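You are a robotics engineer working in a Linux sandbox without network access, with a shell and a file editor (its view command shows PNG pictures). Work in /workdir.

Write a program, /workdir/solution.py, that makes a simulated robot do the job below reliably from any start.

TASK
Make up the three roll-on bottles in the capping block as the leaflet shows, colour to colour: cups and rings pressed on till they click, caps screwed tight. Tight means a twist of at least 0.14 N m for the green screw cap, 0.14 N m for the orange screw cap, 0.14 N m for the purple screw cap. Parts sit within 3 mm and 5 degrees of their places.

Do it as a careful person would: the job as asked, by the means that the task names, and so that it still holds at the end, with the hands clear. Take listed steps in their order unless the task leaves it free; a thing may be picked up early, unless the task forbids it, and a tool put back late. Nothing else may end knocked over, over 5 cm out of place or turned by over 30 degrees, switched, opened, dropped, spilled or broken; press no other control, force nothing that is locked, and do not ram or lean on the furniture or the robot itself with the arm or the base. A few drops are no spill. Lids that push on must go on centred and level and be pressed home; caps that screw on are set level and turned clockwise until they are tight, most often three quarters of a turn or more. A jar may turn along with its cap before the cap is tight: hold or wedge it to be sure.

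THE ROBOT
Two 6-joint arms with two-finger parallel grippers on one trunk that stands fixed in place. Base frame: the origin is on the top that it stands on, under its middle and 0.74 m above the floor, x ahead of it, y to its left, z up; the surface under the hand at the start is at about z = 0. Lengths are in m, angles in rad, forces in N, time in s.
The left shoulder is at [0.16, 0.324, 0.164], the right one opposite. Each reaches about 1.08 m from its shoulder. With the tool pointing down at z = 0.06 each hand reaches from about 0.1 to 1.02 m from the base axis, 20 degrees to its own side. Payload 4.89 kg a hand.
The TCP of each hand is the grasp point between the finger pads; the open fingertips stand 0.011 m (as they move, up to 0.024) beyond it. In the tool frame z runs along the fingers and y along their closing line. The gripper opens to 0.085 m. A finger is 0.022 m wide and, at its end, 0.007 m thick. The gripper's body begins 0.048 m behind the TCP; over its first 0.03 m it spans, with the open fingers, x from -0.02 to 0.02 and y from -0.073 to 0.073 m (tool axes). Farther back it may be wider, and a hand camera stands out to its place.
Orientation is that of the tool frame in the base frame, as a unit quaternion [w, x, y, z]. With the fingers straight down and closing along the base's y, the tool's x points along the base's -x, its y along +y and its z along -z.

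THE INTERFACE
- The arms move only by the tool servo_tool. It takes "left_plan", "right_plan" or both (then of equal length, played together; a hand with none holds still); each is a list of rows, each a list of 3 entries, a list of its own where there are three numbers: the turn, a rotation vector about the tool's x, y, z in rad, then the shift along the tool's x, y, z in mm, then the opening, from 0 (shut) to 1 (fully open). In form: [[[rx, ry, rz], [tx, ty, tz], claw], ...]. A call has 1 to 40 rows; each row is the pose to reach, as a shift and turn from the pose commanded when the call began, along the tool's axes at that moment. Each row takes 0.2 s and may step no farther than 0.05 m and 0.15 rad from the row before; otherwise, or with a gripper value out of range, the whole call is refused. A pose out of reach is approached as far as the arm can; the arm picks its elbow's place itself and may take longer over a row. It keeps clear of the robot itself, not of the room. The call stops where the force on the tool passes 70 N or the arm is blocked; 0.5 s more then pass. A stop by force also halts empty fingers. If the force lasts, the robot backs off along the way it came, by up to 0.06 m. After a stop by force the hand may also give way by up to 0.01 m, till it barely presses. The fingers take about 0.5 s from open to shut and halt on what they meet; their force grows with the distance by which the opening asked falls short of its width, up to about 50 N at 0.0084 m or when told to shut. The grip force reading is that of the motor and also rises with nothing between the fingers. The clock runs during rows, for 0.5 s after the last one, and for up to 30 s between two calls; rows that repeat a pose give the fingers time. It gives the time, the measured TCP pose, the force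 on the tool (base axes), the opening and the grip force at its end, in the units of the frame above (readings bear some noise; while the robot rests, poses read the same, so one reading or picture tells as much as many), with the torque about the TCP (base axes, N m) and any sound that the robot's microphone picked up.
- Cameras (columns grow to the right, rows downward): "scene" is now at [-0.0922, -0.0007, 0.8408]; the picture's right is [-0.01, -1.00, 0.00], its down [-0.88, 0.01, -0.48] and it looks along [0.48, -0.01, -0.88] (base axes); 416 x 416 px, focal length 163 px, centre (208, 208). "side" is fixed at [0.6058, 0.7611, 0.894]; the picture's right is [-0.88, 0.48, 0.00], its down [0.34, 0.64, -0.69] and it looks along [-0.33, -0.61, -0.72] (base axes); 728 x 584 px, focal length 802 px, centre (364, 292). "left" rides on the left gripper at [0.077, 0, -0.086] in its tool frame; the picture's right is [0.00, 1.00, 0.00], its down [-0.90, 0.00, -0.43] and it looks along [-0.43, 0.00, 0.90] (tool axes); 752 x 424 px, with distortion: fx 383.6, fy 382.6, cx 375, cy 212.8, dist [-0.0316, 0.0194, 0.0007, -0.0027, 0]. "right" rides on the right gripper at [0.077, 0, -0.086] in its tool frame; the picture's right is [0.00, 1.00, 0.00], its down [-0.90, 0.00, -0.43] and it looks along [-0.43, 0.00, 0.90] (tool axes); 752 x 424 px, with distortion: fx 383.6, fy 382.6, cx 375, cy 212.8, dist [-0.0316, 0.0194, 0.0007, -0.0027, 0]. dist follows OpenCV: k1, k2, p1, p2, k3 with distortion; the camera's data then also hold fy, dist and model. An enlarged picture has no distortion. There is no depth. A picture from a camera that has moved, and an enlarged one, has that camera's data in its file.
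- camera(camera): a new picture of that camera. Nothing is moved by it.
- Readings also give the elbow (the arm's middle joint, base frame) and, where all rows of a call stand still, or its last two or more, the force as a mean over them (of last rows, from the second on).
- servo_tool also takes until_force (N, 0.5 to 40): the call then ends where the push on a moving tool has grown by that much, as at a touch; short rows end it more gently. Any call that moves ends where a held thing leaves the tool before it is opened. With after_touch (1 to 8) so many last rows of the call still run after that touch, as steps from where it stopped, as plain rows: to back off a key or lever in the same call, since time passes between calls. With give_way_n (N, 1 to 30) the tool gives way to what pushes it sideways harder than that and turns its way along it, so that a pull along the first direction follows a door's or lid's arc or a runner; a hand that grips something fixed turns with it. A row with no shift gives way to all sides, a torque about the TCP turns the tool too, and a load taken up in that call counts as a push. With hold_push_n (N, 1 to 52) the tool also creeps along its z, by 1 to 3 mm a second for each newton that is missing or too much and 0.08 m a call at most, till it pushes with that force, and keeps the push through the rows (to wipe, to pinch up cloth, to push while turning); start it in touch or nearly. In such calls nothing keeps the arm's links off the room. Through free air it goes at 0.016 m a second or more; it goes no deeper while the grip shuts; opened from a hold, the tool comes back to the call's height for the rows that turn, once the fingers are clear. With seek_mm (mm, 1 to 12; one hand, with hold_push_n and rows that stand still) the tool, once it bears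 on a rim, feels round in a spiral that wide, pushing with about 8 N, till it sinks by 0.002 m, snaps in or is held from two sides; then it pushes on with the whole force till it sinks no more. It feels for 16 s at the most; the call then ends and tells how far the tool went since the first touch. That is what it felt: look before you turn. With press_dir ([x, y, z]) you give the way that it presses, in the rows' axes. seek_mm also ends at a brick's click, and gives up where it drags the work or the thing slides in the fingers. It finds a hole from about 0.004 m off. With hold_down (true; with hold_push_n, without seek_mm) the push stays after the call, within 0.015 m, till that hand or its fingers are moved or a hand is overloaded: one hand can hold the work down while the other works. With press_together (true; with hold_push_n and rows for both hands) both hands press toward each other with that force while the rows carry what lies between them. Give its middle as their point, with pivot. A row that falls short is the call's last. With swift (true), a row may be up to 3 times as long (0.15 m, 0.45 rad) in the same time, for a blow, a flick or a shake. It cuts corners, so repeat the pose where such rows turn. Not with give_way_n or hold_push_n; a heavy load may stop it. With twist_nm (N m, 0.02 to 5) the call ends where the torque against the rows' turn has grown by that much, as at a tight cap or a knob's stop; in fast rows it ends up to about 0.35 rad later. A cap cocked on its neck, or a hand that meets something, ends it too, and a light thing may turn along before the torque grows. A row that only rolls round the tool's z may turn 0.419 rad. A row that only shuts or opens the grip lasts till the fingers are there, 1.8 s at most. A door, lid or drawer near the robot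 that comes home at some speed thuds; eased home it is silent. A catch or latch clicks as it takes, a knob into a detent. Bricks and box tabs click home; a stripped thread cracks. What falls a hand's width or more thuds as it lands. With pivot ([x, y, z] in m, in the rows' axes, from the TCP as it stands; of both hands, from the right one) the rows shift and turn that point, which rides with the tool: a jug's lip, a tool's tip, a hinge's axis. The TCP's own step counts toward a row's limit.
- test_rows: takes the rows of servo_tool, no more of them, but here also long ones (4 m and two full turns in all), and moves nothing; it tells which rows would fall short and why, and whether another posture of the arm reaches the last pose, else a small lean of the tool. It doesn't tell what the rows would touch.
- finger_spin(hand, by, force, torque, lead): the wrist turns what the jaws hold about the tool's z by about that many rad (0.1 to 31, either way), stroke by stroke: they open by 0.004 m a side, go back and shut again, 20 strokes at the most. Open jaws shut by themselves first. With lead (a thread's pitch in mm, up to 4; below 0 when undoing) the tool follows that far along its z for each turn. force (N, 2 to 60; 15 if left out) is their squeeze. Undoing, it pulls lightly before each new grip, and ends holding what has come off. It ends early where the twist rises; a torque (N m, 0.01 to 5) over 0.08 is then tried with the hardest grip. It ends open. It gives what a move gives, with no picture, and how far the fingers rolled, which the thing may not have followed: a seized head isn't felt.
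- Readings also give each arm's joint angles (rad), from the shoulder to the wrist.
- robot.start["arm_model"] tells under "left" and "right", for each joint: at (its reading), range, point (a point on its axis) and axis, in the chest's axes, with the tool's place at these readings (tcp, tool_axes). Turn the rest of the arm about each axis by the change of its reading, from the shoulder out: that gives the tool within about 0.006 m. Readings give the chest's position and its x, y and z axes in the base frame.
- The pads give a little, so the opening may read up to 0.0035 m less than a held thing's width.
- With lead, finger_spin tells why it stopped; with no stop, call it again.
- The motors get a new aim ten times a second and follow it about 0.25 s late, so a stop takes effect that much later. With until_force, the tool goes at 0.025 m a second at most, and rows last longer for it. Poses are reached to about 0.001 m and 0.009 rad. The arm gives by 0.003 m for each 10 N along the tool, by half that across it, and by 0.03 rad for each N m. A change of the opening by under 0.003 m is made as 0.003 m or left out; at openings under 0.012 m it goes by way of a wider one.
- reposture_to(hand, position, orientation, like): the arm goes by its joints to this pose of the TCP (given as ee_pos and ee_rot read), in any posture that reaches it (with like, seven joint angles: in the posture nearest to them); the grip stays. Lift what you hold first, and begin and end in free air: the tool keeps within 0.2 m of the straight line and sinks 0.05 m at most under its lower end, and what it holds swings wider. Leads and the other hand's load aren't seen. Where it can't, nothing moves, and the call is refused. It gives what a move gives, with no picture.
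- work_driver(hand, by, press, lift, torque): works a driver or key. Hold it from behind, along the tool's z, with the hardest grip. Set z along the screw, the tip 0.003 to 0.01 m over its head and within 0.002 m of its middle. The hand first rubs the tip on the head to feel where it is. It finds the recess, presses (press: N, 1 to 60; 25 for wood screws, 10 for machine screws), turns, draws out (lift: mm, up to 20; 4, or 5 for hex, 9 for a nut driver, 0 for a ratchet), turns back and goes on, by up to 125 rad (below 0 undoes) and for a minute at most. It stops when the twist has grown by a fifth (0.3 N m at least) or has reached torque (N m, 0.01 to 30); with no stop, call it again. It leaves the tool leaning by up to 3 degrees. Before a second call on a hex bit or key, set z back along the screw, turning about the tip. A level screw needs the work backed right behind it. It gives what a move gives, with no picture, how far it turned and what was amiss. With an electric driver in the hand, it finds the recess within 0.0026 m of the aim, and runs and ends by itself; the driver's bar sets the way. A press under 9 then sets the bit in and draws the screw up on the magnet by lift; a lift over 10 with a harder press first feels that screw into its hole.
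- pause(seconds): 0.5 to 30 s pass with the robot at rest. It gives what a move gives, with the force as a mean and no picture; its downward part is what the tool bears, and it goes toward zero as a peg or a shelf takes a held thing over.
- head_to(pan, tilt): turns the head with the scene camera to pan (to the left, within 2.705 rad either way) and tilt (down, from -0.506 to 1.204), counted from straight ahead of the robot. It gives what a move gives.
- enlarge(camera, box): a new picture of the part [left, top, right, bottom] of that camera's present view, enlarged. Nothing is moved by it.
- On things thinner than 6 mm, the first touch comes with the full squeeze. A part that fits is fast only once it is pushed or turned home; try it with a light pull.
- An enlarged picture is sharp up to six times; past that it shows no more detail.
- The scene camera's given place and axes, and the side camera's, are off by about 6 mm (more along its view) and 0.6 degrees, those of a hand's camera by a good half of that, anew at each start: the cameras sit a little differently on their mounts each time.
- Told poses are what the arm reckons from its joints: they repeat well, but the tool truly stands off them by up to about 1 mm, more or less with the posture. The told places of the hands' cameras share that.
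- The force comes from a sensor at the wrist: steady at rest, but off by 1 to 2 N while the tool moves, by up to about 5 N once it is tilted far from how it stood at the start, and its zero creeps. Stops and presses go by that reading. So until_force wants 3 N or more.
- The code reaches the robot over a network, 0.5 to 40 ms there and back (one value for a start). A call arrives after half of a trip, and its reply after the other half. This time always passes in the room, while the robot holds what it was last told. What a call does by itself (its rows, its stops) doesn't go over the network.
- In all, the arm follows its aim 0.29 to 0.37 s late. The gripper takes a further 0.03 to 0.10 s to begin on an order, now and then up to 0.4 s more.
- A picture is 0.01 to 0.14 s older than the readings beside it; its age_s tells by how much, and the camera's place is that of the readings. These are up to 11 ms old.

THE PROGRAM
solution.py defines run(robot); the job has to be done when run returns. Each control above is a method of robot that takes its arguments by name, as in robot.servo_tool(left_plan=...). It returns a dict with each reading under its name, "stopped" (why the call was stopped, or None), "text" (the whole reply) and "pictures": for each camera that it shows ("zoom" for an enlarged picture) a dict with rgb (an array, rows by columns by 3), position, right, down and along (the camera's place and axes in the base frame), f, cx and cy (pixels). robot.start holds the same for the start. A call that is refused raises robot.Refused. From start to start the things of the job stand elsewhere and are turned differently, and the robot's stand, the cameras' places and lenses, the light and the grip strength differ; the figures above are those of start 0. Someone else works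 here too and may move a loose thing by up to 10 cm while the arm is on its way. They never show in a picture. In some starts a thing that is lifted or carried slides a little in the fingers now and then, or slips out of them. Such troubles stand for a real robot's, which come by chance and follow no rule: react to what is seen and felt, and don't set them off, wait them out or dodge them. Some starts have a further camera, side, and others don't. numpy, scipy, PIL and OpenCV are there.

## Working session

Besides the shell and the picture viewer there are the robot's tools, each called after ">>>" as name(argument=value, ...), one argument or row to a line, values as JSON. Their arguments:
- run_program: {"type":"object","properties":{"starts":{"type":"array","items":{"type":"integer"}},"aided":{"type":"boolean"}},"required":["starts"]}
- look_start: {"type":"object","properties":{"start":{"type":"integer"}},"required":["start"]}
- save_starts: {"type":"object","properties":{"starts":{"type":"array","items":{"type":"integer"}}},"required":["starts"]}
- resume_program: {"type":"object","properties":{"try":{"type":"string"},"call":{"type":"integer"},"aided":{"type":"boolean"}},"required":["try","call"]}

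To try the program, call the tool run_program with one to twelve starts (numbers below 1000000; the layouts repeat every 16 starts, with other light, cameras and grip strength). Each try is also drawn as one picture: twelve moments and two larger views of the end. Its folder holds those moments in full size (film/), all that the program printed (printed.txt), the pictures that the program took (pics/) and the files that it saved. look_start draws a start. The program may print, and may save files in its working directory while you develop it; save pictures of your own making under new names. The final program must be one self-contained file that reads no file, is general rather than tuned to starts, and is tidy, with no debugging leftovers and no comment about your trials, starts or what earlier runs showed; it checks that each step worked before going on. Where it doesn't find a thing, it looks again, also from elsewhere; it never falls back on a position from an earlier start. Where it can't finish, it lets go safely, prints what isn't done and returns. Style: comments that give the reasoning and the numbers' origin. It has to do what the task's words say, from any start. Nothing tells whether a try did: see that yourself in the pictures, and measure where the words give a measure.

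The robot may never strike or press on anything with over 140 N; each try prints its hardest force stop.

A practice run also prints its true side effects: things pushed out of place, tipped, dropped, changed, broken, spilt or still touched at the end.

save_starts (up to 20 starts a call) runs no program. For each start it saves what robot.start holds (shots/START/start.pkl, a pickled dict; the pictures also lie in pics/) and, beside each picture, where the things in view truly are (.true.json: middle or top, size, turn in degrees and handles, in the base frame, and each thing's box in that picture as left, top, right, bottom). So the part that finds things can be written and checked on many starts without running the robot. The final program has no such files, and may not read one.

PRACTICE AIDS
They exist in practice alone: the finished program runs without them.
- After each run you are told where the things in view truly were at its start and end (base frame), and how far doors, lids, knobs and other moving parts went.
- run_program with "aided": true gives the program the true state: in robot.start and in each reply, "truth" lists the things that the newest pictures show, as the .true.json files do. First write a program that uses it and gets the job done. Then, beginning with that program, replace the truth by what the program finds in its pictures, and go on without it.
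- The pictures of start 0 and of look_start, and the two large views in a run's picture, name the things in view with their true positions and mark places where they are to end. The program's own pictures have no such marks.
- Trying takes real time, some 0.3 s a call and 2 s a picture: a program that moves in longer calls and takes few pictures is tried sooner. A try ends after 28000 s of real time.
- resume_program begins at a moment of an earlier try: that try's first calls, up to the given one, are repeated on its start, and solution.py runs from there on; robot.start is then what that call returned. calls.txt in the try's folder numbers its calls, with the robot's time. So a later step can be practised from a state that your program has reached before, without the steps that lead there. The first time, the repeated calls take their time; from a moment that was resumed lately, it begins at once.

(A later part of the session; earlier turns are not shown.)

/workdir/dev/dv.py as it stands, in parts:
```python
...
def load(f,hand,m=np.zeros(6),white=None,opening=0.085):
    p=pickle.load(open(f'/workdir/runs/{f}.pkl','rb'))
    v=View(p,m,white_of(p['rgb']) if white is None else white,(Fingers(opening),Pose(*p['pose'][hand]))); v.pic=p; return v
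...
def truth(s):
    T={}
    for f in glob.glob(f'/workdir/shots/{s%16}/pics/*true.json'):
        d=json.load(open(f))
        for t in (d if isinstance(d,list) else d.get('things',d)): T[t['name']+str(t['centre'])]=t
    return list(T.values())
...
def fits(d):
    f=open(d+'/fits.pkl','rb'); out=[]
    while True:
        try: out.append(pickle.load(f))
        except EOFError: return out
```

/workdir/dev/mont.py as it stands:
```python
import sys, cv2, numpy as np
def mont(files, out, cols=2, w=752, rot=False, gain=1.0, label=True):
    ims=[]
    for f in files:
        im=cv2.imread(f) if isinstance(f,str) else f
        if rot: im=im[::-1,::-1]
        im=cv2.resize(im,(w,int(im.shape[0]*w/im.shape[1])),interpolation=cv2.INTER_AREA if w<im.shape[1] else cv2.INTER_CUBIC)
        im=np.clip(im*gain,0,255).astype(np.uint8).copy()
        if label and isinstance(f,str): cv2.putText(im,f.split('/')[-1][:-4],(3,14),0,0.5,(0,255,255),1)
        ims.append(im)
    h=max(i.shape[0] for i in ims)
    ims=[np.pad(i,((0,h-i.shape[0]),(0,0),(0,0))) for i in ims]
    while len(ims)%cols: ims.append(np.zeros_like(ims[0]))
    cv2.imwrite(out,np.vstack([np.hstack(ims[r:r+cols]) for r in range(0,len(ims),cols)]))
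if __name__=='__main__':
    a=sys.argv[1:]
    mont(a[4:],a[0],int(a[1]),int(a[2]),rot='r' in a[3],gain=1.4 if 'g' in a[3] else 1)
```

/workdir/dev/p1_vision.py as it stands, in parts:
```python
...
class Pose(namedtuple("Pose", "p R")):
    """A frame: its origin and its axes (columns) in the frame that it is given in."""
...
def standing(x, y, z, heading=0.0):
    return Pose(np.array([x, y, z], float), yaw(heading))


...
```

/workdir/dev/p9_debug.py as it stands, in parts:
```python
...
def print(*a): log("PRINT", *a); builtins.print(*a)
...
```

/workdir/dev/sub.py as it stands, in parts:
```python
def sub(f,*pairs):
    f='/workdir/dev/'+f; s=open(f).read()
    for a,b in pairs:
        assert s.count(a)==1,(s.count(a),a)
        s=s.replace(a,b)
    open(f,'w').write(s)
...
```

```bash
cd /workdir && cat dev/p2_arm.py dev/p9_debug.py
```

```text
# ---------------------------------------------------------------- the arms

OPEN = 0.085                        # the gripper's full opening


class Trouble(Exception):
    """A step didn't go as it should: the job looks again and tries anew."""


class Rig:
    """The robot, its latest readings and the clicks that it has heard."""

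    def __init__(self, robot):
        self.robot, self.reading, self.clicks = robot, robot.start, 0

    def call(self, control, **arguments):
        reply = getattr(self.robot, control)(**arguments)
        if "left_ee_pos" in reply:
            self.reading = reply
        self.clicks += "snap" in str(reply.get("heard"))
        return reply


def posture(heading, lean=0.0):
    """Tool axes with a level closing line.  At heading 0 the camera is on the robot's side; a lean raises it."""
    return yaw(heading) @ pitch(lean) @ DOWN


def heading_of(tool):
    return float(np.arctan2(-tool.R[0, 1], tool.R[1, 1]))


def hull(opening):
    """Points all over the fingers, their links, the gripper's body, the wrist and the camera, in the tool's frame."""
    half, tip = opening / 2, tip_depth(opening)
    boxes = [((-0.011, 0.011), (half, half + 0.008), (tip - 0.012, tip)),
             ((-0.011, 0.011), (half, half + 0.016), (tip - 0.043, tip - 0.012)),
             ((-0.02, 0.02), (half, half + 0.03), (-0.048, tip - 0.043)),
             ((-0.02, 0.02), (0, 0.073), (-0.078, -0.048)),
             ((-0.04, 0.04), (0, 0.05), (-0.2, -0.078)),
             ((0.04, 0.1), (0, 0.025), (-0.115, -0.072))]
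    points = np.vstack([list(product(*(np.linspace(a, b, 2 + int((b - a) / 0.018)) for a, b in box))) for box in boxes])
    return np.vstack([points, points * [1, -1, 1]])


class Arm:
    """One arm with its gripper and its camera."""
    WRIST, OFFSET = 0.242, 0.133    # from the arm model: TCP to wrist, and the wrist's offset from the arm's plane
    ROLL = 2.85                     # of the last joint's 3.05 rad either way, this much is used

    def __init__(self, rig, side):
        self.rig, self.side = rig, side
        self.sign = 1 if side == "left" else -1
        start = rig.robot.start
        self.base = start["chest position"] + np.array(start["arm_model"][side]["point"][0]) @ start["chest axes"]
        self.mount, self.white = np.zeros(6), np.ones(3)
        self.claw = min(self.read("opening"), OPEN)
        # Rows count from the commanded pose, which isn't told: `aim` is the reckoning of it.
        self.aim, self.free_moves = self.pose, 1
        self.lens = None

    def read(self, name):
        return self.rig.reading[f"{self.side}_{name}"]

    @property
    def pose(self):
        return Pose(np.array(self.read("ee_pos"), float), Rotation.from_quat(np.roll(self.read("ee_rot"), -1)).as_matrix())

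    def bearing(self, tool):
        """The direction of the arm's plane at a tool pose; it is also the heading in the middle of the wrist's roll."""
        wrist = tool.along(-self.WRIST).p - self.base
        return np.arctan2(wrist[1], wrist[0]) + self.sign * np.arcsin(min(1.0, self.OFFSET / flat(wrist)))

    def roll(self, tool):
        return wrapped(heading_of(tool) - self.bearing(tool))

    def sticks_out_to(self, tool):
        """How far to its own side the arm's wrist housing reaches: 0.1 m back and 0.187 m out from the wrist."""
        bearing = self.bearing(tool)
        ahead = self.sign * np.sin(bearing)
        return self.sign * tool.along(-self.WRIST).p[1] - 0.1 * ahead + 0.187 * np.cos(bearing) + 0.045 * abs(ahead)

    def between(self, first, last, step):
        """Poses along a straight line; the heading goes the way round that the wrist can roll."""
        a, b = (self.bearing(tool) + self.roll(tool) for tool in (first, last))
        level = yaw(-a) @ first.R
        swing = rotvec(level.T @ yaw(-b) @ last.R)
        count = 1 + int(max(np.linalg.norm(last.p - first.p) / step, (abs(b - a) + np.linalg.norm(swing)) / 0.14))
        return [Pose(first.p + u * (last.p - first.p), yaw(a + u * (b - a)) @ level @ turn(u * swing))
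                for u in np.arange(1, count + 1) / count]

    def rows(self, poses):
        return {self.side + "_plan": [[rotvec(self.aim.R.T @ pose.R).tolist(), (self.aim.into(pose.p) / MM).tolist(),
                                       float(self.claw / OPEN)] for pose in poses]}

    def play(self, poses, **options):
        """Runs the poses as rows, and tells whether the hand got to the last one."""
        reply = self.rig.call("servo_tool", **self.rows(poses), **options)
        arrived = not reply["stopped"] and not any("out of reach" in key for key in reply)
        now, goal = self.pose, poses[-1]
        if not arrived or "hold_push_n" in options or np.linalg.norm(now.p - goal.p) > 2.5 * MM:
            self.aim, self.free_moves = now, 0
        else:
            # Each move ends up to a millimetre off by chance, so the reckoning follows the mean of several.
            self.free_moves += 1
            share = max(1 / self.free_moves, 0.25)
            self.aim = Pose(goal.p + share * (now.p - goal.p), goal.R @ turn(share * rotvec(goal.R.T @ now.R)))
        return arrived

    def move(self, *goals, step=0.035, **options):
        """Goes through the goals and comes to rest at the last, unless it is stopped."""
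        poses = [pose for first, last in zip((self.aim, *goals), goals) for pose in self.between(first, last, step)]
        poses += poses[-1:] * 2
        return all(self.play(poses[k:k + 40], **options) for k in range(0, len(poses), 40))

    def go(self, *goals, **options):
        if not self.move(*goals, **options):
            raise Trouble(f"the {self.side} hand was stopped on its way")

    def feel(self, goal, force):
        """Moves slowly toward the goal, and tells whether it met that force on the way."""
        return not self.move(goal, step=2 * MM, until_force=force)

    def grip(self, opening):
        self.claw = float(np.clip(opening, 0, OPEN))
        self.play([self.aim] * 3)

    def reaches(self, *goals):
        return "every row is in reach" in self.rig.call("test_rows", **self.rows(goals))["text"]

    def view(self, picture):
        return View(picture, self.mount, self.white, (Fingers(self.read("opening")), self.pose))

    def look(self):
        view = self.view(self.rig.call("camera", camera=self.side)["pictures"][self.side])
        self.lens = view, self.pose
        return view

    def look_at(self, solids):
        """An enlarged picture of the solids, with 8 mm to spare round them."""
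        wide, tool = self.lens
        points = tool.out(self.pose.into(np.vstack([pose.out(shape.corners) for shape, pose in solids])))
        pixels, spare = wide.project(points), 8 * MM * wide.scale(points).max()
        low = np.clip(pixels.min(0) - spare, 0, wide.size - 80)
        high = np.clip(pixels.max(0) + spare, low + 80, wide.size)
        box = [int(value) for value in (*low, *high)]
        return self.view(self.rig.call("enlarge", camera=self.side, box=box)["pictures"]["zoom"])


# ================= development only: logging
import builtins, pickle, time, traceback, os
LOG = open("log.txt", "w")
T0 = time.time()
def log(*a): builtins.print(*a, file=LOG, flush=True)
def print(*a): log("PRINT", *a); builtins.print(*a)
np.set_printoptions(suppress=True, precision=1, linewidth=200)
def brief(x):
    if isinstance(x, Thing): return f"<{x.colour} {x.kind} {brief(x.pose)} s={x.score:.2f}>"
    if isinstance(x, Fit): return f"fit({brief(x.pose)} agree={x.agree:.2f})"
    if isinstance(x, Pose): return f"{x.p/MM} h={x.heading()/DEG:.1f} lean={lean_of(x.R[:,2]*np.sign(x.R[2,2]))[:2]/DEG}"
    if isinstance(x, Arm): return x.side
    if isinstance(x, View): return f"view{x.picture['n']}"
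    if isinstance(x, Shape): return [k for k in SHAPES if SHAPES[k] is x][0]
    if isinstance(x, Block): return "block"
    if isinstance(x, (list, tuple)): return "[" + ", ".join(brief(y) for y in x[:5]) + "]"
    if isinstance(x, np.ndarray): return str(x / MM) if x.ndim == 1 else f"R(h={heading_of(Pose(0,x))/DEG:.0f},lean={np.arcsin(x[2,0])/DEG:.0f})"
    if isinstance(x, float): return f"{x:.4g}"
    return str(x)[:60]
DEPTH = [0]
def traced(f, name, nargs=9, enter=True):
    def g(*a, **k):
        args = ", ".join(brief(x) for x in [y for y in a if not isinstance(y, (Job, Bench))][:nargs])
        if enter: log("  " * DEPTH[0] + f"{name}({args})")
        DEPTH[0] += 1; t = time.time()
        try: r = f(*a, **k)
        finally: DEPTH[0] -= 1
        if r is not None: log("  " * DEPTH[0] + f"{name}{'' if enter else '('+args+')'} -> {brief(r)} [{time.time()-t:.1f}s]")
        return r
    return g
_call = Rig.call; N = [0]; JOB = []
def call(self, control, **a):
    t = time.time(); r = _call(self, control, **a); N[0] += 1; pad = "  " * DEPTH[0] + f"#{N[0]} "
    if control in ("camera", "enlarge"):
        p = list(r["pictures"].values())[0]; p["n"] = N[0]; arm = getattr(JOB[0], a["camera"])
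        d = dict(p); d["rgb"] = None
        d.update(side=arm.side, tool=tuple(arm.pose), opening=arm.read("opening"), mount=arm.mount, white=arm.white, truth=r.get("truth"))
        pickle.dump(d, open(f"v{N[0]:03d}.pkl", "wb")); cv2.imwrite(f"v{N[0]:03d}.png", p["rgb"][..., ::-1])
        log(pad + f"{control} {a['camera']}" + "".join(f"\n{pad}   truth {t['name']} {t['centre']} yaw {t['yaw']} tilt {t['tilt']} z {t['foot_top_z']}" for t in (r.get("truth") or []) if (control == "enlarge" or t["tilt"] > 3) and "leaflet" not in t["name"]))
    elif control == "test_rows":
        if "every row is in reach" not in r["text"]: log(pad + "test_rows " + r["text"][:100].replace("\n", " "))
    else:
        h = "left" if "left_plan" in a or a.get("hand") == "left" else "right"; arm = getattr(JOB[0], h)
        opts = {k: v for k, v in a.items() if "plan" not in k and k != "press_dir"}
        ex = {k: r[k] for k in r if ("reach" in k or not k.startswith(("left", "right", "chest", "head"))) and k not in ("text", "pictures", "truth", "t") and r[k] is not None}
        q = arm.pose
        log(pad + f"{h[0]} t={r['t']:.0f}/{time.time()-T0:.0f} n={len(a.get(h+'_plan',[]))} {q.p/MM} h={heading_of(q)/DEG:.0f} l={np.arcsin(q.R[2,0])/DEG:.0f} j7={r[h+'_joint angles'][6]:.2f} F={r[h+'_ft_force']} Tz={r[h+'_ft_torque'][2]} op={r[h+'_opening']*1000:.1f} g={r[h+'_grasp_force']} {opts or ''} {str(ex)[:400] if ex else ''}")
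    return r
Rig.call = call
_init = Job.__init__
def init(self, robot): JOB.append(self); _init(self, robot)
Job.__init__ = init
for n in dir(Job):
    if not n.startswith("_") and n not in ("travel", "lookout", "take_turn", "grasp", "seating", "over", "lowered", "check_grip", "do", "outside", "holding") and callable(getattr(Job, n)):
        setattr(Job, n, traced(getattr(Job, n), n, 3))
_find, _identify, _take_in = find, identify, Bench.take_in
INNER = [0]
def find(view, solids, *a, **k):
    t = time.time(); r = _find(view, solids, *a, **k)
    if not INNER[0]:
        log("  " * DEPTH[0] + f"find {brief(view)} {[brief(s) for s, _ in solids]} -> {brief(r)} moved {(r.pose.p-solids[0][1].p)/MM} [{time.time()-t:.1f}s]")
        pickle.dump(dict(n=view.picture["n"], solids=[(brief(s), tuple(r.pose @ solids[0][1].inverse() @ p)) for s, p in solids], prior=tuple(solids[0][1]),
                         others=[(brief(s), tuple(p)) for s, p in (a[1] if len(a) > 1 else [])], doubt=a[0], axes=a[2] if len(a) > 2 else np.eye(3), agree=r.agree), open("fits.pkl", "ab"))
    return r
def take_in(self, view):
    before = list(self.loose); INNER[0] = 1; t = time.time()
    try: _take_in(self, view)
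    finally: INNER[0] = 0
    for x in before:
        if not any(x is y for y in self.loose): log("  " * DEPTH[0] + "GONE", brief(x))
    for x in self.loose:
        if not any(x is y for y in before): log("  " * DEPTH[0] + "NEW", brief(x))
    log("  " * DEPTH[0] + f"take_in {time.time()-t:.1f}s")
Bench.take_in = take_in
calibrate = traced(calibrate, "calibrate", 0, False)
_run = run
def run(robot):
    try: _run(robot)
    except Exception: log(traceback.format_exc()); raise
    log("END", time.time() - T0)
```

```bash
cd /workdir && sed -n 1,250p dev/p3_job.py
```

```text
# ---------------------------------------------------------------- what is where

# For each kind of part, in the leaflet's order (in mm):
#   width  where it is gripped;  tip  the fingertips' height over its foot there;
#   seat   the height of its foot over the bottle's when it is home;
#   rim    the height of what it can come down on if it is off centre;
#   sunk   it is well in once its foot is lower than this;
#   press  the opening at which both fingertips bear on its top, if it has to click.
Kind = namedtuple("Kind", "width tip seat rim sunk press")
KINDS = {name: Kind(*np.array(row) * MM) for name, row in {
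    "bottle": (44.8, 46, 0, 22, 5, 0),
    "cup": (28.5, 5.5, 71, 80, 77, 16),
    "ball": (20, 4, 81, 91, 90, 0),
    "ring": (29.2, 1.2, 86, 95, 88.7, 18.5),
    "cap": (35.9, 14, 66, 92, 76, 0)}.items()}


def pillars(solids):
    """Upright cylinders (x, y, radius, top) that enclose the solids."""
    result = []
    for shape, pose in solids:
        if shape is BLOCK:
            grid = product(*(np.linspace(-half + 0.014, half - 0.014, 2 + int(half / 0.015)) for half in BLOCK.HALF))
            result += [(*pose.out(np.array([x, y, 0]))[:2], 0.02, BLOCK.height) for x, y in grid]
        else:
            corners, middle = pose.out(shape.corners), pose.out(UP * shape.height / 2)[:2]
            radii, heights = np.linalg.norm(corners[:, :2] - middle, axis=1), corners[:, 2]
            shoulder = np.interp(0.85, (0, 1), (heights.min(), heights.max()))
            result += [(*middle, radii.max(), shoulder), (*middle, radii[heights > shoulder].max(), heights.max())]
    return np.reshape(result, (-1, 4))


def lacking(points, posts, margin):
    """How much higher the points would have to be to clear the pillars by the margin."""
    near = np.linalg.norm(points[:, None, :2] - posts[:, :2], axis=2) < posts[:, 2] + margin
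    return np.max(posts[:, 3] + margin - points[:, 2:], where=near, initial=-1.0)


class Bench:
    """What is known of the block, the parts that are fitted in it and the loose ones."""

    def __init__(self):
        self.block, self.slots, self.loose = None, {}, []
        self.fitted = {colour: {} for colour in COLOURS}    # kind: the height of its foot over the bottle's
        self.seats = {}             # each bottle's pose in the block's frame

    def pocket(self, colour):
        return self.block @ standing(0, self.slots[colour] * BLOCK.PITCH, BLOCK.FLOOR)

    def bottle(self, colour):
        return self.block @ self.seats[colour] if self.fitted[colour] else self.pocket(colour)

    def stack(self, colour):
        return [Thing(kind, "white" if kind == "ball" else colour, self.bottle(colour).along(height), 1.0)
                for kind, height in self.fitted[colour].items()]

    def things(self):
        return self.loose + [thing for colour in COLOURS for thing in self.stack(colour)]

    def solids(self, thing=None, colour=None):
        """All solids but that loose thing and that colour's stack."""
        things = [other for other in self.loose if other is not thing]
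        things += [other for each in COLOURS if each != colour for other in self.stack(each)]
        return [other.solid for other in things] + ([(BLOCK, self.block)] if self.block else [])

    def forget(self, thing):
        self.loose = [other for other in self.loose if other is not thing]

    def matching(self, kind, colour):
        return [thing for thing in self.loose if thing.kind == kind and thing.colour in (colour, "white")]

    def missing(self, kind, colour):
        if kind == "ball":
            return sum(thing.kind == "ball" for thing in self.things()) < len(COLOURS)
        return kind not in self.fitted[colour] and not self.matching(kind, colour)

    def explained(self, view, colour):
        """The part of a picture that the known things of a colour fill."""
        outlines = [thing.pose.out(SHAPES[thing.kind].corners) for thing in self.things() if thing.colour == colour]
        outlines.append(self.block.out(BLOCK.label(self.slots[colour]) + rectangle(0.011, 0.032)[0]))
        mask = np.zeros(view.rgb.shape[:2], np.uint8)
        for points in outlines:
            if view.within(view.project(points)).any():
                cv2.fillConvexPoly(mask, cv2.convexHull(np.round(view.project(points)).astype(np.int32)), 1)
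        return cv2.dilate(mask, np.ones((7, 7), np.uint8)) > 0

    def take_in(self, view):
        """Forgets the loose parts that a wide picture shows to be gone, and adds those that are missing."""
        for thing in self.loose:
            seen, right = view.cover(*thing.solid, thing.colour, self.solids(thing))
            if seen > 0.5 and right < 0.5:
                self.forget(thing)
        for colour in COLOURS:
            kinds = [kind for kind in KINDS if kind != "ball" and self.missing(kind, colour)]
            found = [identify(view, blob, kinds, self.solids())
                     for blob in blobs(view, colour, self.explained(view, colour)) if kinds]
            for thing in sorted(found, key=lambda thing: -thing.score):
                if thing.score > 0.33 and self.missing(thing.kind, colour):
                    self.loose.append(thing)
        if self.missing("ball", "white"):
            for ball in sorted(spot_balls(view, self.solids()), key=lambda thing: -thing.score):
                apart = all(flat(ball.middle - thing.middle) > 0.018 for thing in self.things())
                if ball.score > 0.8 and apart and self.missing("ball", "white"):
                    self.loose.append(ball)


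# ---------------------------------------------------------------- the job

HOVER = 0.06        # backed off by this, the camera sees the goal past the fingers and past what they hold
GAP = 16 * MM       # the fingers open by this much more than a part's width
SQUEEZE = 3 * MM    # asking for this much less than the width grips with about 19 N, which dents nothing
TIGHT = 0.21        # N m: half as much again as the 0.14 asked for, to allow for the thread's and the sensor's share


class Job:
    def __init__(self, robot):
        self.rig, self.bench = Rig(robot), Bench()
        self.left, self.right = Arm(self.rig, "left"), Arm(self.rig, "right")
        self.arm = self.left        # the arm at work
        self.held = None            # the part in its hand, with its pose in the tool's frame
        self.room = None            # how far ahead and how far to the right the bench is known to be free

    # ---- getting about

    def travel(self, arm, goal):
        """Up as far as is needed to clear everything, across, and down to the goal."""
        points = hull(arm.claw)
        if self.held and arm is self.arm:
            points = np.vstack([points, self.held.pose.out(SHAPES[self.held.kind].corners[::8])])
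        posts, height = pillars(self.bench.solids()), max(arm.aim.p[2], goal.p[2])
        for pose in [arm.aim, *arm.between(arm.aim, goal, 0.02)]:
            height = max(height, pose.p[2] + lacking(pose.out(points), posts, 15 * MM))
        arm.go(*(pose.shifted((height - pose.p[2]) * UP) for pose in (arm.aim, goal)), goal)

    def lookout(self, arm, ahead=0.0, aside=0.28):
        """A pose from which the camera looks steeply down on a field of about 0.3 by 0.6 m."""
        return Pose(self.bench.block.p + [ahead, arm.sign * aside, 0.29], posture(0, 15 * DEG))

    def take_turn(self, arm):
        """Gets the other arm out of the way, over its own mat."""
        self.arm, other = arm, self.left if arm is self.right else self.right
        rest = self.lookout(other, aside=0.33 if other is self.left else 0.28)
        if np.linalg.norm(other.aim.p - rest.p) > 0.02:
            self.travel(other, rest)

    # ---- finding things

    def find_block(self, arm):
        """Looks along the bench ahead till all three labels show; gives that view."""
        for x, y in product((0.3, 0.4, 0.22), (0.0, -0.12, 0.12)):
            self.travel(arm, Pose(np.array([x, y, 0.25]), DOWN))
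            view = arm.look()
            arm.white = white_of(view.rgb)
            view = arm.view(view.picture)
            labels = spot_labels(view)
            if len(labels) == len(COLOURS):
                slots = dict(zip(sorted(labels, key=lambda colour: labels[colour][1]), (-1, 0, 1)))
                block = block_from(labels, slots)
                if block:
                    self.bench.block, self.bench.slots = block, slots
                    return view
        raise Trouble("the block isn't to be seen")

    def calibrate(self, arm):
        """The camera sits up to 7 mm off its told place; views of the empty block from all round tell how."""
        for _ in range(3):
            views = [self.find_block(arm)]
            for aside, height, heading in ((0, 0.14, 1.3), (0.07, 0.115, 0), (-0.07, 0.115, 0), (0, 0.14, -1.3)):
                arm.go(self.bench.block @ Pose(np.array([0, aside, height]), posture(heading)))
                views.append(arm.look())
            mount, block, agree = calibrate(views, self.bench.block, self.bench.slots, [])
            if agree > 0.6:
                arm.mount, self.bench.block = mount, block
                return
        raise Trouble(f"the {arm.side} camera can't be set up on the block")

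    def search(self, done, arms):
        """Looks over the bench from one place after another, till `done()`."""
        for (ahead, aside), arm in product(((0, 0.28), (0.08, 0.28), (-0.07, 0.24), (0.06, 0.02), (-0.08, 0.02)), arms):
            if done():
                return
            if aside < 0.2:
                self.take_turn(arm)
            self.travel(arm, self.lookout(arm, ahead, aside))
            self.bench.take_in(arm.look())

    def prepare(self):
        self.calibrate(self.right)
        self.take_turn(self.left)
        self.calibrate(self.left)
        self.search(lambda: not any(self.bench.missing(*part) for part in product(KINDS, COLOURS)), (self.left, self.right))
        places = np.array([thing.middle for thing in self.bench.loose] + [self.bench.block.p + [0.08, -0.3, 0]])
        self.room = places[:, 0].max() + 0.04, 0.05 - places[:, 1].min()

    def locate(self, kind, colour):
        arms = (self.left, self.right)
        self.search(lambda: self.bench.matching(kind, colour), arms)
        things = self.bench.matching(kind, colour)
        if not things:
            raise Trouble("it isn't to be seen")
        return min(things, key=lambda thing: flat(thing.middle - self.bench.block.p))

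    # ---- picking up

    def grasp(self, thing, R):
        """The tool's pose for gripping a standing part.  Leaning, the pads cross it from their lowest corner."""
        kind, slope = KINDS[thing.kind], R[2, 0]
        x = -7 * MM * np.clip(slope / 0.3, -1, 1)
        crossing = thing.pose.p + UP * (kind.tip + (11 * MM - abs(x)) * abs(slope))
        return Pose(crossing - R @ [x, 0, tip_depth(kind.width)], R)

    def choose_grasp(self, arm, thing):
        """The plainest turn of the tool that is in reach and keeps clear of the other things and the wall."""
        posts, points = pillars(self.bench.solids(thing)), hull(KINDS[thing.kind].width + GAP)
        posts = posts[np.linalg.norm(posts[:, :2] - thing.middle[:2], axis=1) < 0.16]
        headings = wrapped(thing.pose.heading() + np.array([0, np.pi])) if thing.kind == "bottle" else np.arange(-8, 9) * 15 * DEG
        choices = []
        for heading, lean in product(headings, np.arange(0, 46, 5) * DEG):
            tool = self.grasp(thing, posture(heading, lean))
            if abs(arm.roll(tool)) < arm.ROLL:
                placed = tool.out(points)
                crowded = sum(cost * (lacking(placed, posts, margin) > 0)
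                              for margin, cost in ((2 * MM, 20), (6 * MM, 2), (12 * MM, 0.3)))
                choices.append((crowded + 300 * self.outside(arm, tool, placed) + 3 * lean + 0.2 * abs(heading), tool))
        refused = []
        for _, tool in sorted(choices, key=lambda choice: choice[0]):
            # What the arm can reach depends on where its wrist is.
            wrist = tool.along(-arm.WRIST).p
            if all(np.linalg.norm(wrist - other) > 0.015 for other in refused) and len(refused) < 25:
                if arm.reaches(tool.along(-HOVER), tool):
                    return tool.R
                refused.append(wrist)
        raise Trouble("it is out of reach")

    def outside(self, arm, tool, points):
        """How far the hand goes beyond the room that the parts show to be free.

        A wall stands a little to the right of them, and the leaflet leans back from just behind them.
        """
        right = arm.sticks_out_to(tool) - self.room[1] if arm is self.right else 0.0
        return max(0.0, right, (points[:, 0] - 0.6 * points[:, 2]).max() - self.room[0])

    def measure(self, arm, thing, sideways):
        """A loose part's pose from a close look; forgets the part if it isn't there."""
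        doubt = slack(sideways, sideways, 0.3, about_z=4 * (thing.kind == "bottle"))
        view, others = arm.look_at([thing.solid]), self.bench.solids(thing)
        pose, agree = find(view, [thing.solid], doubt + slack(z=2.0), others)
        levels = np.array([0, MAT, BLOCK.height] + [MAT + 4.5 * MM] * (thing.kind == "ball"))
```

```bash
cd /workdir && sed -n 250,491p dev/p3_job.py
```

```text
        levels = np.array([0, MAT, BLOCK.height] + [MAT + 4.5 * MM] * (thing.kind == "ball"))
        level = levels[np.abs(levels - pose.p[2]).argmin()]
        if abs(level - pose.p[2]) < 4 * MM:
            pose = pose.shifted((view.eye - pose.p) * (level - pose.p[2]) / (view.eye[2] - pose.p[2]))
            pose, agree = fit(view, [(SHAPES[thing.kind], pose)], doubt, others)
        self.bench.forget(thing)
        if agree < 0.4 or view.cover(SHAPES[thing.kind], pose, thing.colour, others)[1] < 0.75:
            raise Trouble("it isn't where it was")
        self.bench.loose.append(thing._replace(pose=pose))
        return self.bench.loose[-1]

    def pick(self, kind, colour):
        thing = self.locate(kind, colour)
        arm = self.left if thing.middle[1] > self.bench.block.p[1] else self.right
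        self.take_turn(arm)
        width, R = KINDS[kind].width, self.choose_grasp(arm, thing)
        arm.claw = width + GAP
        self.travel(arm, self.grasp(thing, R).along(-HOVER))
        self.bench.take_in(arm.look())
        if not any(other is thing for other in self.bench.loose):
            raise Trouble("it has been moved")
        thing = self.measure(arm, thing, 2.5)
        if kind == "bottle":
            R = yaw(wrapped(2 * (thing.pose.heading() - heading_of(arm.aim))) / 2) @ R
        tool = self.grasp(thing, R)
        arm.go(tool.along(-0.045))
        arm.go(tool, step=5 * MM, until_force=6)
        thing = self.measure(arm, thing, 1.2)
        if np.linalg.norm(self.grasp(thing, R).p - arm.pose.p) > 1.5 * MM:
            arm.go(self.grasp(thing, R), until_force=6)
        arm.grip(width - SQUEEZE)
        self.bench.forget(thing)
        pose = arm.pose.inverse() @ thing.pose
        self.held = thing._replace(pose=pose.shifted(-pose.out(UP * KINDS[kind].tip) * [0, 1, 0]))
        self.check_grip(arm)
        arm.go(arm.aim.shifted(0.02 * UP), step=7 * MM)

    def holding(self, arm):
        return self.held is not None and arm.read("opening") > arm.claw + 0.5 * SQUEEZE

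    def check_grip(self, arm):
        if not self.holding(arm):
            raise Trouble("it isn't in the fingers")

    # ---- putting in place

    def seating(self, arm, colour, height):
        """The tool's pose at which the held part's foot is that high over the bottle's, on its axis."""
        goal = self.bench.bottle(colour).along(height)
        if self.held.kind != "bottle":
            # A round part goes on at any turn: take the one that has the camera on the robot's side.
            goal = Pose(goal.p, yaw(-heading_of(self.held.pose.inverse())))
        return goal @ self.held.pose.inverse()

    def see_stack(self, view, colour, others):
        """Corrects the pose of a bottle with all that is on it, or that of the block if the pocket is empty."""
        bench = self.bench
        others = bench.solids(colour=colour) + others
        if bench.fitted[colour]:
            solids = [thing.solid for thing in bench.stack(colour)]
            pose, agree = find(view, solids, slack(1.5, 1.5, 0.2, 0, 0, 3), others)
            if agree > 0.3:
                bench.seats[colour] = bench.block.inverse() @ pose
        else:
            pose, agree = find(view, [(BLOCK, bench.block)], slack(1.5, 1.5, 0.2, about_z=1), others)
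            if agree > 0.3:
                bench.block = pose
        if agree <= 0.3:
            raise Trouble("the bottle's place doesn't look as it should")

    def see_held(self, arm, view, colour):
        """Corrects the held part's pose: between flat pads it can slide along them and swing about the closing line."""
        shape, tool = SHAPES[self.held.kind], arm.pose
        doubt = slack(1.0, 0.4, 1.0, 0.5, 3 * (self.held.kind != "ball"), 1)
        pose, agree = find(view, [(shape, tool @ self.held.pose)], doubt, self.bench.solids(), tool.R)
        if agree < 0.3:
            raise Trouble("it doesn't sit in the fingers as it should")
        self.held = self.held._replace(pose=tool.inverse() @ pose)

    def set_in(self, arm, colour):
        bench, name = self.bench, self.held.kind
        kind = KINDS[name]
        self.travel(arm, self.seating(arm, colour, kind.rim).along(-HOVER + 0.01))
        self.check_grip(arm)
        part = (SHAPES[name], arm.pose @ self.held.pose)
        view = arm.look_at([part] + [thing.solid for thing in bench.stack(colour)]) if bench.fitted[colour] else arm.look()
        self.see_held(arm, view, colour)
        self.see_stack(view, colour, [(SHAPES[name], arm.pose @ self.held.pose)])
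        arm.go(self.seating(arm, colour, kind.rim + 0.015), step=0.015)
        arm.feel(self.seating(arm, colour, kind.seat - 4 * MM), 5)

        def height():
            return bench.bottle(colour).into(arm.pose.out(self.held.pose.p))[2]

        self.check_grip(arm)
        if height() > kind.sunk:
            arm.play([arm.aim] * 2, hold_push_n=8, seek_mm=3, press_dir=(-UP @ arm.aim.R).tolist())
        if height() > kind.sunk:
            raise Trouble("it doesn't go in")
        arm.grip(kind.width + 0.01)
        if name == "bottle":
            bench.seats[colour] = bench.block.inverse() @ bench.pocket(colour)
        bench.fitted[colour][name] = kind.seat + {"cup": MM, "ring": MM, "cap": 6 * MM}.get(name, 0)
        self.held = None
        arm.go(arm.aim.shifted(0.03 * UP), step=0.01)

    def over(self, colour, height, opening, heading=0.0):
        """The upright tool's pose at which its fingertips are that high over the bottle's foot, on its axis."""
        return Pose(self.bench.bottle(colour).along(height + tip_depth(opening)).p, posture(heading))

    def inspect(self, arm, colour):
        """A close look at a bottle from the robot's side.  Gives how far its top part stands above its seat."""
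        bench = self.bench
        top = bench.stack(colour)[-1]
        self.travel(arm, self.over(colour, KINDS[top.kind].seat + SHAPES[top.kind].height + 0.03, arm.claw))
        view = arm.look_at([thing.solid for thing in bench.stack(colour)])
        self.see_stack(view, colour, [])
        return self.see_top(view, colour) if top.kind != "bottle" else 0.0

    def see_top(self, view, colour):
        bench = self.bench
        *below, top = bench.stack(colour)
        tilt = 2 * (top.kind != "ball")
        pose, agree = find(view, [top.solid], slack(0.25, 0.25, 2, tilt, tilt),
                           bench.solids(colour=colour) + [thing.solid for thing in below])
        if agree < 0.3 or pose.tilt() > 6 * DEG:
            raise Trouble("it doesn't sit on the bottle as it should")
        return bench.bottle(colour).into(pose.p)[2] - KINDS[top.kind].seat

    def press(self, arm, name, colour):
        """Presses a cup or ring home with both fingertips, till it clicks."""
        kind = KINDS[name]
        top = kind.seat + SHAPES[name].height
        self.inspect(arm, colour)
        if self.rig.clicks == self.clicks:
            arm.claw = kind.press
            arm.go(self.over(colour, top + 0.01, kind.press), step=0.01)
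            arm.feel(self.over(colour, top - 0.02, kind.press), 36)
            if self.rig.clicks == self.clicks:
                arm.play([arm.aim] * 20, hold_push_n=50)
            arm.go(self.over(colour, top + 0.03, kind.press), step=0.01)
        if self.rig.clicks == self.clicks:
            raise Trouble("it doesn't click")
        self.bench.fitted[colour][name] = kind.seat

    def take_cap(self, arm, colour, heading):
        kind = KINDS["cap"]
        arm.claw = kind.width + 0.012
        tool = self.over(colour, self.bench.fitted[colour]["cap"] + 0.02, kind.width, heading)
        arm.go(tool.shifted(max(0.0, arm.aim.p[2] - tool.p[2]) * UP), tool)
        zero = arm.read("ft_torque")[2]
        arm.grip(kind.width - SQUEEZE)
        return zero

    def stroke(self, arm, colour):
        """One clockwise stroke of the wrist on the cap; tells whether it came tight."""
        zero = self.take_cap(arm, colour, arm.bearing(arm.aim) + arm.ROLL)
        start, tight = arm.pose.p[2], False
        # The light push starts the thread and follows it down; the stroke leaves 0.9 rad for the steps after it.
        rolls = np.arange(0.24, 2 * arm.ROLL - 0.8, 0.24)
        if not arm.play([arm.aim @ standing(0, 0, 0, roll) for roll in rolls], hold_push_n=4, twist_nm=0.14):
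            # That stop takes the twist off, so it is read in small steps that end with the twist still on.
            for _ in range(12):
                arm.go(arm.aim @ standing(0, 0, 0, 0.07))
                tight = arm.read("ft_torque")[2] - zero >= TIGHT
                if tight:
                    break
        fitted = self.bench.fitted[colour]
        fitted["cap"] = max(fitted["cap"] + arm.pose.p[2] - start, KINDS["cap"].seat)
        arm.grip(KINDS["cap"].width + 0.012)
        return tight

    def screw(self, arm, colour):
        self.inspect(arm, colour)
        if not any(self.stroke(arm, colour) for _ in range(6)):
            raise Trouble("it doesn't come tight")
        if self.inspect(arm, colour) > 2 * MM:
            raise Trouble("it jams before it is down")
        # The bottle has turned along as far as its pocket lets it: turn it back by the cap, which takes no twist.
        for _ in range(3):
            off = self.bench.seats[colour].heading()
            if abs(off) < 2 * DEG:
                return
            self.take_cap(arm, colour, 0.0)
            arm.go(arm.aim @ standing(0, 0, 0, off))
            arm.grip(KINDS["cap"].width + 0.012)
            self.bench.seats[colour] @= standing(0, 0, 0, -off)
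            self.inspect(arm, colour)
        raise Trouble("the bottle doesn't stand square")

    def fit_part(self, kind, colour):
        if kind not in self.bench.fitted[colour]:
            if not self.held:
                self.pick(kind, colour)
            self.clicks = self.rig.clicks
            self.set_in(self.arm, colour)
        if KINDS[kind].press:
            self.press(self.arm, kind, colour)
        elif kind == "cap":
            self.screw(self.arm, colour)
        else:
            self.inspect(self.arm, colour)

    def regroup(self):
        """After a trouble: backs the hand off and, if it is empty, looks at what lies under it."""
        arm = self.arm
        if not self.holding(arm):
            if self.held:
                self.rig.call("pause", seconds=1.5)
                arm.look()
            self.held = None
            arm.grip(max(arm.claw, arm.read("opening") + 0.01))
        arm.move(arm.aim.shifted(0.05 * UP))
        if not self.held:
            self.bench.take_in(arm.look())

    def do(self):
        self.prepare()
        going = sorted(COLOURS, key=self.bench.slots.get)
        for kind in KINDS:
            for colour in going[::-1] if kind in ("ring", "cap") else going[:]:
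                for attempt in range(5):
                    try:
                        self.fit_part(kind, colour)
                        break
                    except Trouble as trouble:
                        print(f"{colour} {kind}: {trouble}")
                        self.regroup()
                else:
                    going.remove(colour)
                    if self.held:
                        raise Trouble("still held")


def run(robot):
    job = Job(robot)
    try:
        job.do()
    except Trouble as trouble:
        print("Not done:", trouble)
    for arm in (job.left, job.right):
        arm.move(arm.aim.shifted(max(0.0, 0.3 - arm.aim.p[2]) * UP))
```

```bash
cd /workdir && cat dev/t32.py; echo ------; cat dev/t29.py; echo ------; cat dev/dv.py; echo -----; cat dev/sub.py; cat dev/build.sh; cat dev/drops.py; nproc
```

```text
# survey identification on logged lookout views
from dv import *
import p1_vision as PV, re
from multiprocessing import Pool
N=dict(bottle="roll-on bottle", cup="ball cup", ring="snap ring", cap="screw cap")
def one(d):
    s=int(d.split('start')[1]); T=truth(s); out=[]
    B=[t for t in T if t['name']=='capping block'][0]['centre']; B=standing(B[0],B[1],0)
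    ns=[int(f[-7:-4]) for f in sorted(glob.glob(d+'/v0[2-4]*.pkl'))]
    ns=[n for n in ns if abs(pickle.load(open(f'{d}/v{n:03d}.pkl','rb'))['tool'][0][2]-0.29)<0.005][:3]
    for n in ns:
        v=vload(d,n)
        for c in COLOURS:
            for b in blobs(v,c,np.zeros(v.rgb.shape[:2],np.uint8)):
                PV.LAST.clear(); identify(v,b,list(N),[0],[(BLOCK,B)])
                near=[k for k in N for t in T if t['name']==f'{c} {N[k]}' and np.linalg.norm(v.project(np.array(t['centre']))-b.centre)<22]
                tc=[np.array(t['centre']) for t in T if near and t['name']==f'{c} {N[near[0]]}']
                out.append((d[-7:],n,c,near[0] if near else None,[(t['kind'],a,u,l,v.patches(SHAPES[t['kind']],Pose(*t['pose']),[])[3],(Pose(*t['pose']).out(UP*SHAPES[t['kind']].height/2)-tc[0])*1000 if tc else None) for t,g,gt,a,u,l in PV.LAST]))
    return out
if __name__=='__main__':
    if len(sys.argv)>1: pickle.dump(sum(Pool(2).map(one,sorted(glob.glob('/workdir/runs/01[689]_start*')),1),[]),open('/tmp/t32.pkl','wb'))
    R=pickle.load(open('/tmp/t32.pkl','rb'))
    for name in ['a*u','a*u*l**.5','a*u*l**.5*(sh>.9)','a*u*l**.3*(sh>.9)','a*u*(sh>.9)']:
        tr={k:[] for k in N}; wrong=[]; false=[]; E=[]
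        for d,n,c,k,L in R:
            sc=[eval(name) for _,a,u,l,sh,e in L]
            if not sc or max(sc)==0:
                if k: tr[k].append(0)
                continue
            b=L[int(np.argmax(sc))]
            if k is None: false.append(max(sc))
            elif b[0]==k: tr[k].append(max(sc)); E.append(b[5])
            else: wrong.append(f'{d}/{n} {c[0]}{k}>{b[0]} {max(sc):.2f}')
        print(name,{k:(int((np.array(v)==0).sum()),np.percentile([x for x in v if x],[0,10,50])) for k,v in tr.items()},'false',np.sort(false)[::-1][:5],'wrong',wrong[:6],'err',np.abs(E).max(0),np.mean(E,0))
------
from drops import *
from multiprocessing import Pool
import p1_vision as PV
def known(v,x,colour):
    B=Pose(*x['block']); outl=[Pose(*p).out(SHAPES[k].corners) for k,c,p in x['things'] if c==colour]+[B.out(BLOCK.label(x['slots'][colour])+rectangle(0.011,0.032)[0])]
    m=np.zeros(v.rgb.shape[:2],np.uint8)
    for P in outl:
        if v.within(v.project(P)).any(): cv2.fillConvexPoly(m,cv2.convexHull(np.round(v.project(P)).astype(np.int32)),1)
    return cv2.dilate(m,np.ones((7,7),np.uint8))
W=int(sys.argv[1])
def one(a):
    i,x=a; v=vload(x['dir'],x['views'][W]); B=Pose(*x['block']); O=[(SHAPES[k],Pose(*p)) for k,c,p in x['things']]+[(BLOCK,B)]
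    c=np.array(x['truth']['centre']); bl=blobs(v,x['colour'],known(v,x,x['colour'])); t0=time.time()
    if not bl: return i,'no blob',None
    b=min(bl,key=lambda b:np.linalg.norm(b.centre-v.project(c))-np.sqrt(b.area)*0.3)
    over=(np.abs(B.into(c)[:2])<BLOCK.HALF+0.02).all()
    PV.LAST.clear(); t=identify(v,b,[x['kind']],range(0,181,30),O,0.11 if over else 0.012)
    pickle.dump(PV.LAST,open(f'/tmp/cand{W}_{i}.pkl','wb'))
    if not t.kind: return i,f"{x['colour'][0]} {x['kind']} t{x['truth']['tilt']} z{c[2]*1000:.0f} none",None
    e=np.linalg.norm(t.middle-c)*1000; dt=t.pose.tilt()/DEG-x['truth']['tilt']
    im=overlay(v,[t.solid],O,size=250); cv2.putText(im,f"{i} {t.score:.2f}",(3,14),0,0.5,(0,255,255),1)
    return i,f"{x['colour'][0]} {x['kind'][:3]} t{x['truth']['tilt']} z{c[2]*1000:.0f}: e{e:.0f} dt{dt:.0f} s{t.score:.2f} {time.time()-t0:.0f}s"+(' BAD' if e>(4 if W else 12) or abs(dt)>12 else ''),im
if __name__=='__main__':
    D=[(i,x) for i,x in enumerate(drops()) if len(x['views'])==3 and x['kind']!='ball' and i not in (1,44,52,22,24,34,35,64,26,5,45,70) and (len(sys.argv)<3 or str(i) in sys.argv[2:])]
    R=Pool(2).map(one,D,1)
    print(' | '.join(f'{i} {s}' for i,s,_ in R if 'BAD' in s or 'no' in s))
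    ims=[im for i,s,im in R if im is not None and ('BAD' in s or len(sys.argv)>2)]
    if ims: mont(ims,'/workdir/view/a.png',min(6,len(ims)),250)
------
import os; os.environ['OPENBLAS_NUM_THREADS']='1'
import pickle,sys,time,glob,json; sys.path.insert(0,'/workdir/dev')
from p1_vision import *
import p1_vision as PV
from mont import mont
np.set_printoptions(suppress=True,precision=2,linewidth=200)
def mnt(*a): return np.r_[np.array(a[:3])*MM,np.array(a[3:])*DEG]
M={(0,'left'):mnt(-0.79,0.28,-1.51,-0.1,0.19,0.28),(0,'right'):mnt(-2.2,-0.59,3.19,0,0.1,0.2),(3,'left'):mnt(-0.36,-1.05,0.52,-0.09,-0.13,-0.27),(3,'right'):mnt(0.54,-2.94,-2.36,-0.1,0.31,-0.31),(6,'left'):mnt(0.78,0.32,1.78,0.16,-0.39,-0.29),(6,'right'):mnt(-1.58,-0.34,7.37,-0.18,0.36,0.54)}
def load(f,hand,m=np.zeros(6),white=None,opening=0.085):
    p=pickle.load(open(f'/workdir/runs/{f}.pkl','rb'))
    v=View(p,m,white_of(p['rgb']) if white is None else white,(Fingers(opening),Pose(*p['pose'][hand]))); v.pic=p; return v
def overlay(v,solids,others=(),size=480,gain=1.6,A=None):
    if A is None: A=v.project(v.lines(solids,others)[0])
    if len(A)==0: A=v.project(solids[0][1].out(np.array([[0,0,0],[.02,.02,.02]])))
    c=(A.min(0)+A.max(0))/2; h=max((A.max(0)-A.min(0)).max()*0.65,20); s=size/2/h
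    im=cv2.warpAffine(np.clip((v.rgb/255)**0.75*255*gain/1.3,0,255).astype(np.uint8),np.array([[s,0,size/2-s*c[0]],[0,s,size/2-s*c[1]]]),(size,size),flags=cv2.INTER_CUBIC)[...,::-1].copy()
    for u in (A-c)*s+size/2: cv2.circle(im,tuple(np.round(u*8).astype(int)),8,(0,255,255),-1,shift=3)
    return im
def truth(s):
    T={}
    for f in glob.glob(f'/workdir/shots/{s%16}/pics/*true.json'):
        d=json.load(open(f))
        for t in (d if isinstance(d,list) else d.get('things',d)): T[t['name']+str(t['centre'])]=t
    return list(T.values())
def rdir(r,s=None): return sorted(glob.glob(f'/workdir/runs/{r:03d}_start{"*" if s is None else s}'))[0]
def vload(d,n):
    p=pickle.load(open(f'{d}/v{n:03d}.pkl','rb')); p['rgb']=cv2.imread(f'{d}/v{n:03d}.png')[...,::-1].copy()
    return View(p,p['mount'],p['white'],(Fingers(p['opening']),Pose(*p['tool'])))
def sol(L): return [(BLOCK if k=='block' else SHAPES[k],Pose(*p)) for k,p in L]
def fits(d):
    f=open(d+'/fits.pkl','rb'); out=[]
    while True:
        try: out.append(pickle.load(f))
        except EOFError: return out
-----
def sub(f,*pairs):
    f='/workdir/dev/'+f; s=open(f).read()
    for a,b in pairs:
        assert s.count(a)==1,(s.count(a),a)
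        s=s.replace(a,b)
    open(f,'w').write(s)
def cut(f,first,last,new):
    f='/workdir/dev/'+f; s=open(f).read(); a=s.index(first); b=s.index(last,a) if last else len(s)
    open(f,'w').write(s[:a]+new+s[b:])
#!/bin/sh
# build.sh [final]
cd /workdir
if [ "$1" = final ]; then cat dev/p1_vision.py dev/p2_arm.py dev/p3_job.py > solution.py; else cat dev/p1_vision.py dev/p2_arm.py dev/p3_job.py dev/p9_debug.py > solution.py; fi
python -m py_compile solution.py && rm -rf __pycache__; python -m pyflakes solution.py 2>/dev/null | head; wc -l solution.py
from dv import *
def drops(r=19):
    out=[]
    for d in sorted(glob.glob(f'/workdir/runs/{r:03d}_*')):
        f=open(d+'/drops.pkl','rb')
        while True:
            try: x=pickle.load(f)
            except EOFError: break
            x['dir']=d; out.append(x)
    return out
if __name__=='__main__':
    ims=[]
    for i,x in enumerate(drops()):
        if len(x['views'])==3 and x['kind']!='ball' and x['truth']['tilt']>3:
            v=vload(x['dir'],x['views'][2]); im=overlay(v,None,size=250,A=v.project(np.array(x['truth']['centre'])+np.array([[-1,-1,0],[1,1,0]])*(0.042 if x['kind']=='bottle' else 0.025)))
            cv2.putText(im,f"{i} {x['colour'][0]} {x['kind']} t{x['truth']['tilt']} z{x['truth']['centre'][2]*1000:.0f}",(3,14),0,0.5,(0,255,255),1); ims.append(im)
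    mont(ims,'/workdir/view/a.png',7,250)
2
```

```bash
cd /workdir/dev && python - <<'E'
from sub import *
sub('t32.py',("B=[t for t in T if t['name']=='capping block'][0]['centre']; B=standing(B[0],B[1],0)",
"B=[t['centre'] for t in T if t['name']=='capping block']\n    B=standing(B[0][0],B[0][1],0) if B else Pose(*[o for f in fits(d) for o in f['others'] if o[0]=='block'][0][1])"))
E
time python t32.py 1
```

```text
a*u {'bottle': (1, array([0.37, 0.48, 0.55])), 'cup': (0, array([0.34, 0.48, 0.52])), 'ring': (0, array([0.3 , 0.36, 0.45])), 'cap': (0, array([0.64, 0.7 , 0.75]))} false [0.24 0.23 0.22 0.17 0.16] wrong ['start28/23 pbottle>cup 0.20'] err [ 5.26  6.44 19.24] [ 0.63 -0.06 -5.94]
a*u*l**.5 {'bottle': (1, array([0.64, 1.1 , 1.3 ])), 'cup': (0, array([0.81, 1.12, 1.23])), 'ring': (0, array([0.59, 0.67, 0.82])), 'cap': (0, array([0.68, 0.74, 0.79]))} false [0.42 0.38 0.37 0.37 0.37] wrong ['start28/23 pbottle>cup 0.36'] err [ 5.26  6.44 19.24] [ 0.63 -0.06 -5.94]
a*u*l**.5*(sh>.9) {'bottle': (6, array([1.02, 1.15, 1.31])), 'cup': (0, array([0.81, 1.12, 1.23])), 'ring': (0, array([0.59, 0.67, 0.82])), 'cap': (0, array([0.68, 0.74, 0.79]))} false [0.42 0.38 0.37 0.37 0.37] wrong ['_start5/23 pbottle>cap 0.41', 'start19/23 pbottle>cap 0.29'] err [ 5.26  6.44 19.24] [ 0.63 -0.08 -5.99]
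a*u*l**.3*(sh>.9) {'bottle': (6, array([0.74, 0.82, 0.94])), 'cup': (0, array([0.57, 0.8 , 0.87])), 'ring': (0, array([0.45, 0.53, 0.64])), 'cap': (0, array([0.66, 0.72, 0.77]))} false [0.29 0.27 0.27 0.27 0.26] wrong ['_start5/23 pbottle>cap 0.41', 'start19/23 pbottle>cap 0.29'] err [ 5.26  6.44 19.24] [ 0.63 -0.08 -5.99]
a*u*(sh>.9) {'bottle': (6, array([0.43, 0.49, 0.56])), 'cup': (0, array([0.34, 0.48, 0.52])), 'ring': (0, array([0.3 , 0.36, 0.45])), 'cap': (0, array([0.64, 0.7 , 0.75]))} false [0.24 0.23 0.22 0.17 0.16] wrong ['_start5/23 pbottle>cap 0.40', 'start19/23 pbottle>cap 0.28'] err [ 5.26  6.44 19.24] [ 0.63 -0.08 -5.99]
real	4m26.956s
user	8m31.333s
sys	0m2.445s
```

```bash
cd /workdir && python - <<'E'
import sys; sys.path.insert(0,'dev')
from dv import *
for s in range(16):
    T=truth(s)
    B=[t['centre'] for t in T if t['name']=='capping block']
    print(s,B[:1],[(t['name'],t['centre'],t.get('size'),t['yaw']) for t in {t['name']:t for t in T if 'mat' in t['name'] or 'leaflet' in t['name'] or 'tray' in t['name']}.values()])
ims=[cv2.imread(f'shots/{s}/pics/000_scene.png')[60:330,40:380] for s in (0,3,10)]
cv2.imwrite('view/a.png',cv2.resize(np.hstack(ims),None,fx=1.8,fy=1.8,interpolation=cv2.INTER_CUBIC))
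import pickle
st=pickle.load(open('shots/0/start.pkl','rb')); m=st['arm_model']['right']
for k in m: print(k,m[k])
E
```

```text
0 [] [('leaflet', [0.607, 0.042, 0.133], [0.42, 0.193, 0.265], -91.0)]
1 [] [('leaflet', [0.605, 0.095, 0.133], [0.42, 0.193, 0.265], -93.0)]
2 [] [('leaflet', [0.589, 0.017, 0.133], [0.42, 0.193, 0.265], -89.0)]
3 [] [('leaflet', [0.586, 0.202, 0.133], [0.42, 0.193, 0.265], -94.0)]
4 [] [('leaflet', [0.604, 0.022, 0.133], [0.42, 0.193, 0.265], -85.0)]
5 [] [('leaflet', [0.597, 0.075, 0.133], [0.42, 0.193, 0.265], -89.0)]
6 [[0.345, -0.05, 0.018]] []
7 [] [('leaflet', [0.61, 0.025, 0.133], [0.42, 0.193, 0.265], -90.0)]
8 [[0.345, -0.05, 0.018]] [('leaflet', [0.59, 0.125, 0.133], [0.42, 0.193, 0.265], -94.0)]
9 [] [('leaflet', [0.608, 0.034, 0.133], [0.42, 0.193, 0.265], -88.0)]
10 [] [('leaflet', [0.609, 0.004, 0.133], [0.42, 0.193, 0.265], -88.0)]
11 [] [('leaflet', [0.608, 0.02, 0.133], [0.42, 0.193, 0.265], -88.0)]
12 [] [('leaflet', [0.608, 0.032, 0.133], [0.42, 0.193, 0.265], -91.0)]
13 [] [('leaflet', [0.61, 0.025, 0.133], [0.42, 0.193, 0.265], -90.0)]
14 [] [('leaflet', [0.608, 0.068, 0.133], [0.42, 0.193, 0.265], -91.0)]
15 [] [('leaflet', [0.605, 0.028, 0.133], [0.42, 0.193, 0.265], -90.0)]
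at [0.64787, 0.30299, 0.0, 1.37864, 1.68354, 1.57237, 0.64368]
range [[-2.96706, 2.96706], [-1.65806, 1.95477], [0.0, 0.0], [0.03491, 2.86234], [-1.15192, 4.76475], [-2.96706, 2.96706], [-3.05433, 3.05433]]
point [[0.06, -0.42, 0.0], [-0.0233, -0.31, 0.0], [-0.0233, -0.31, 0.0], [0.1569, -0.3379, 0.4057], [0.4675, -0.1028, 0.3624], [0.3909, -0.0015, 0.3624], [0.4709, 0.0588, 0.2626]]
axis [[0.0, 0.0, 1.0], [-0.6035, 0.7974, 0.0], [0.0, 0.0, 0.0], [-0.6035, 0.7974, 0.0], [0.6035, -0.7974, 0.0], [-0.7974, -0.6035, -0.0021], [0.0026, 0.0, -1.0]]
slides [False, False, False, False, False, False, False]
tcp [0.4712, 0.0588, 0.1205]
tool_axes [[-1.0, -0.0042, -0.0026], [-0.0042, 1.0, 0.0], [0.0026, 0.0, -1.0]]
```

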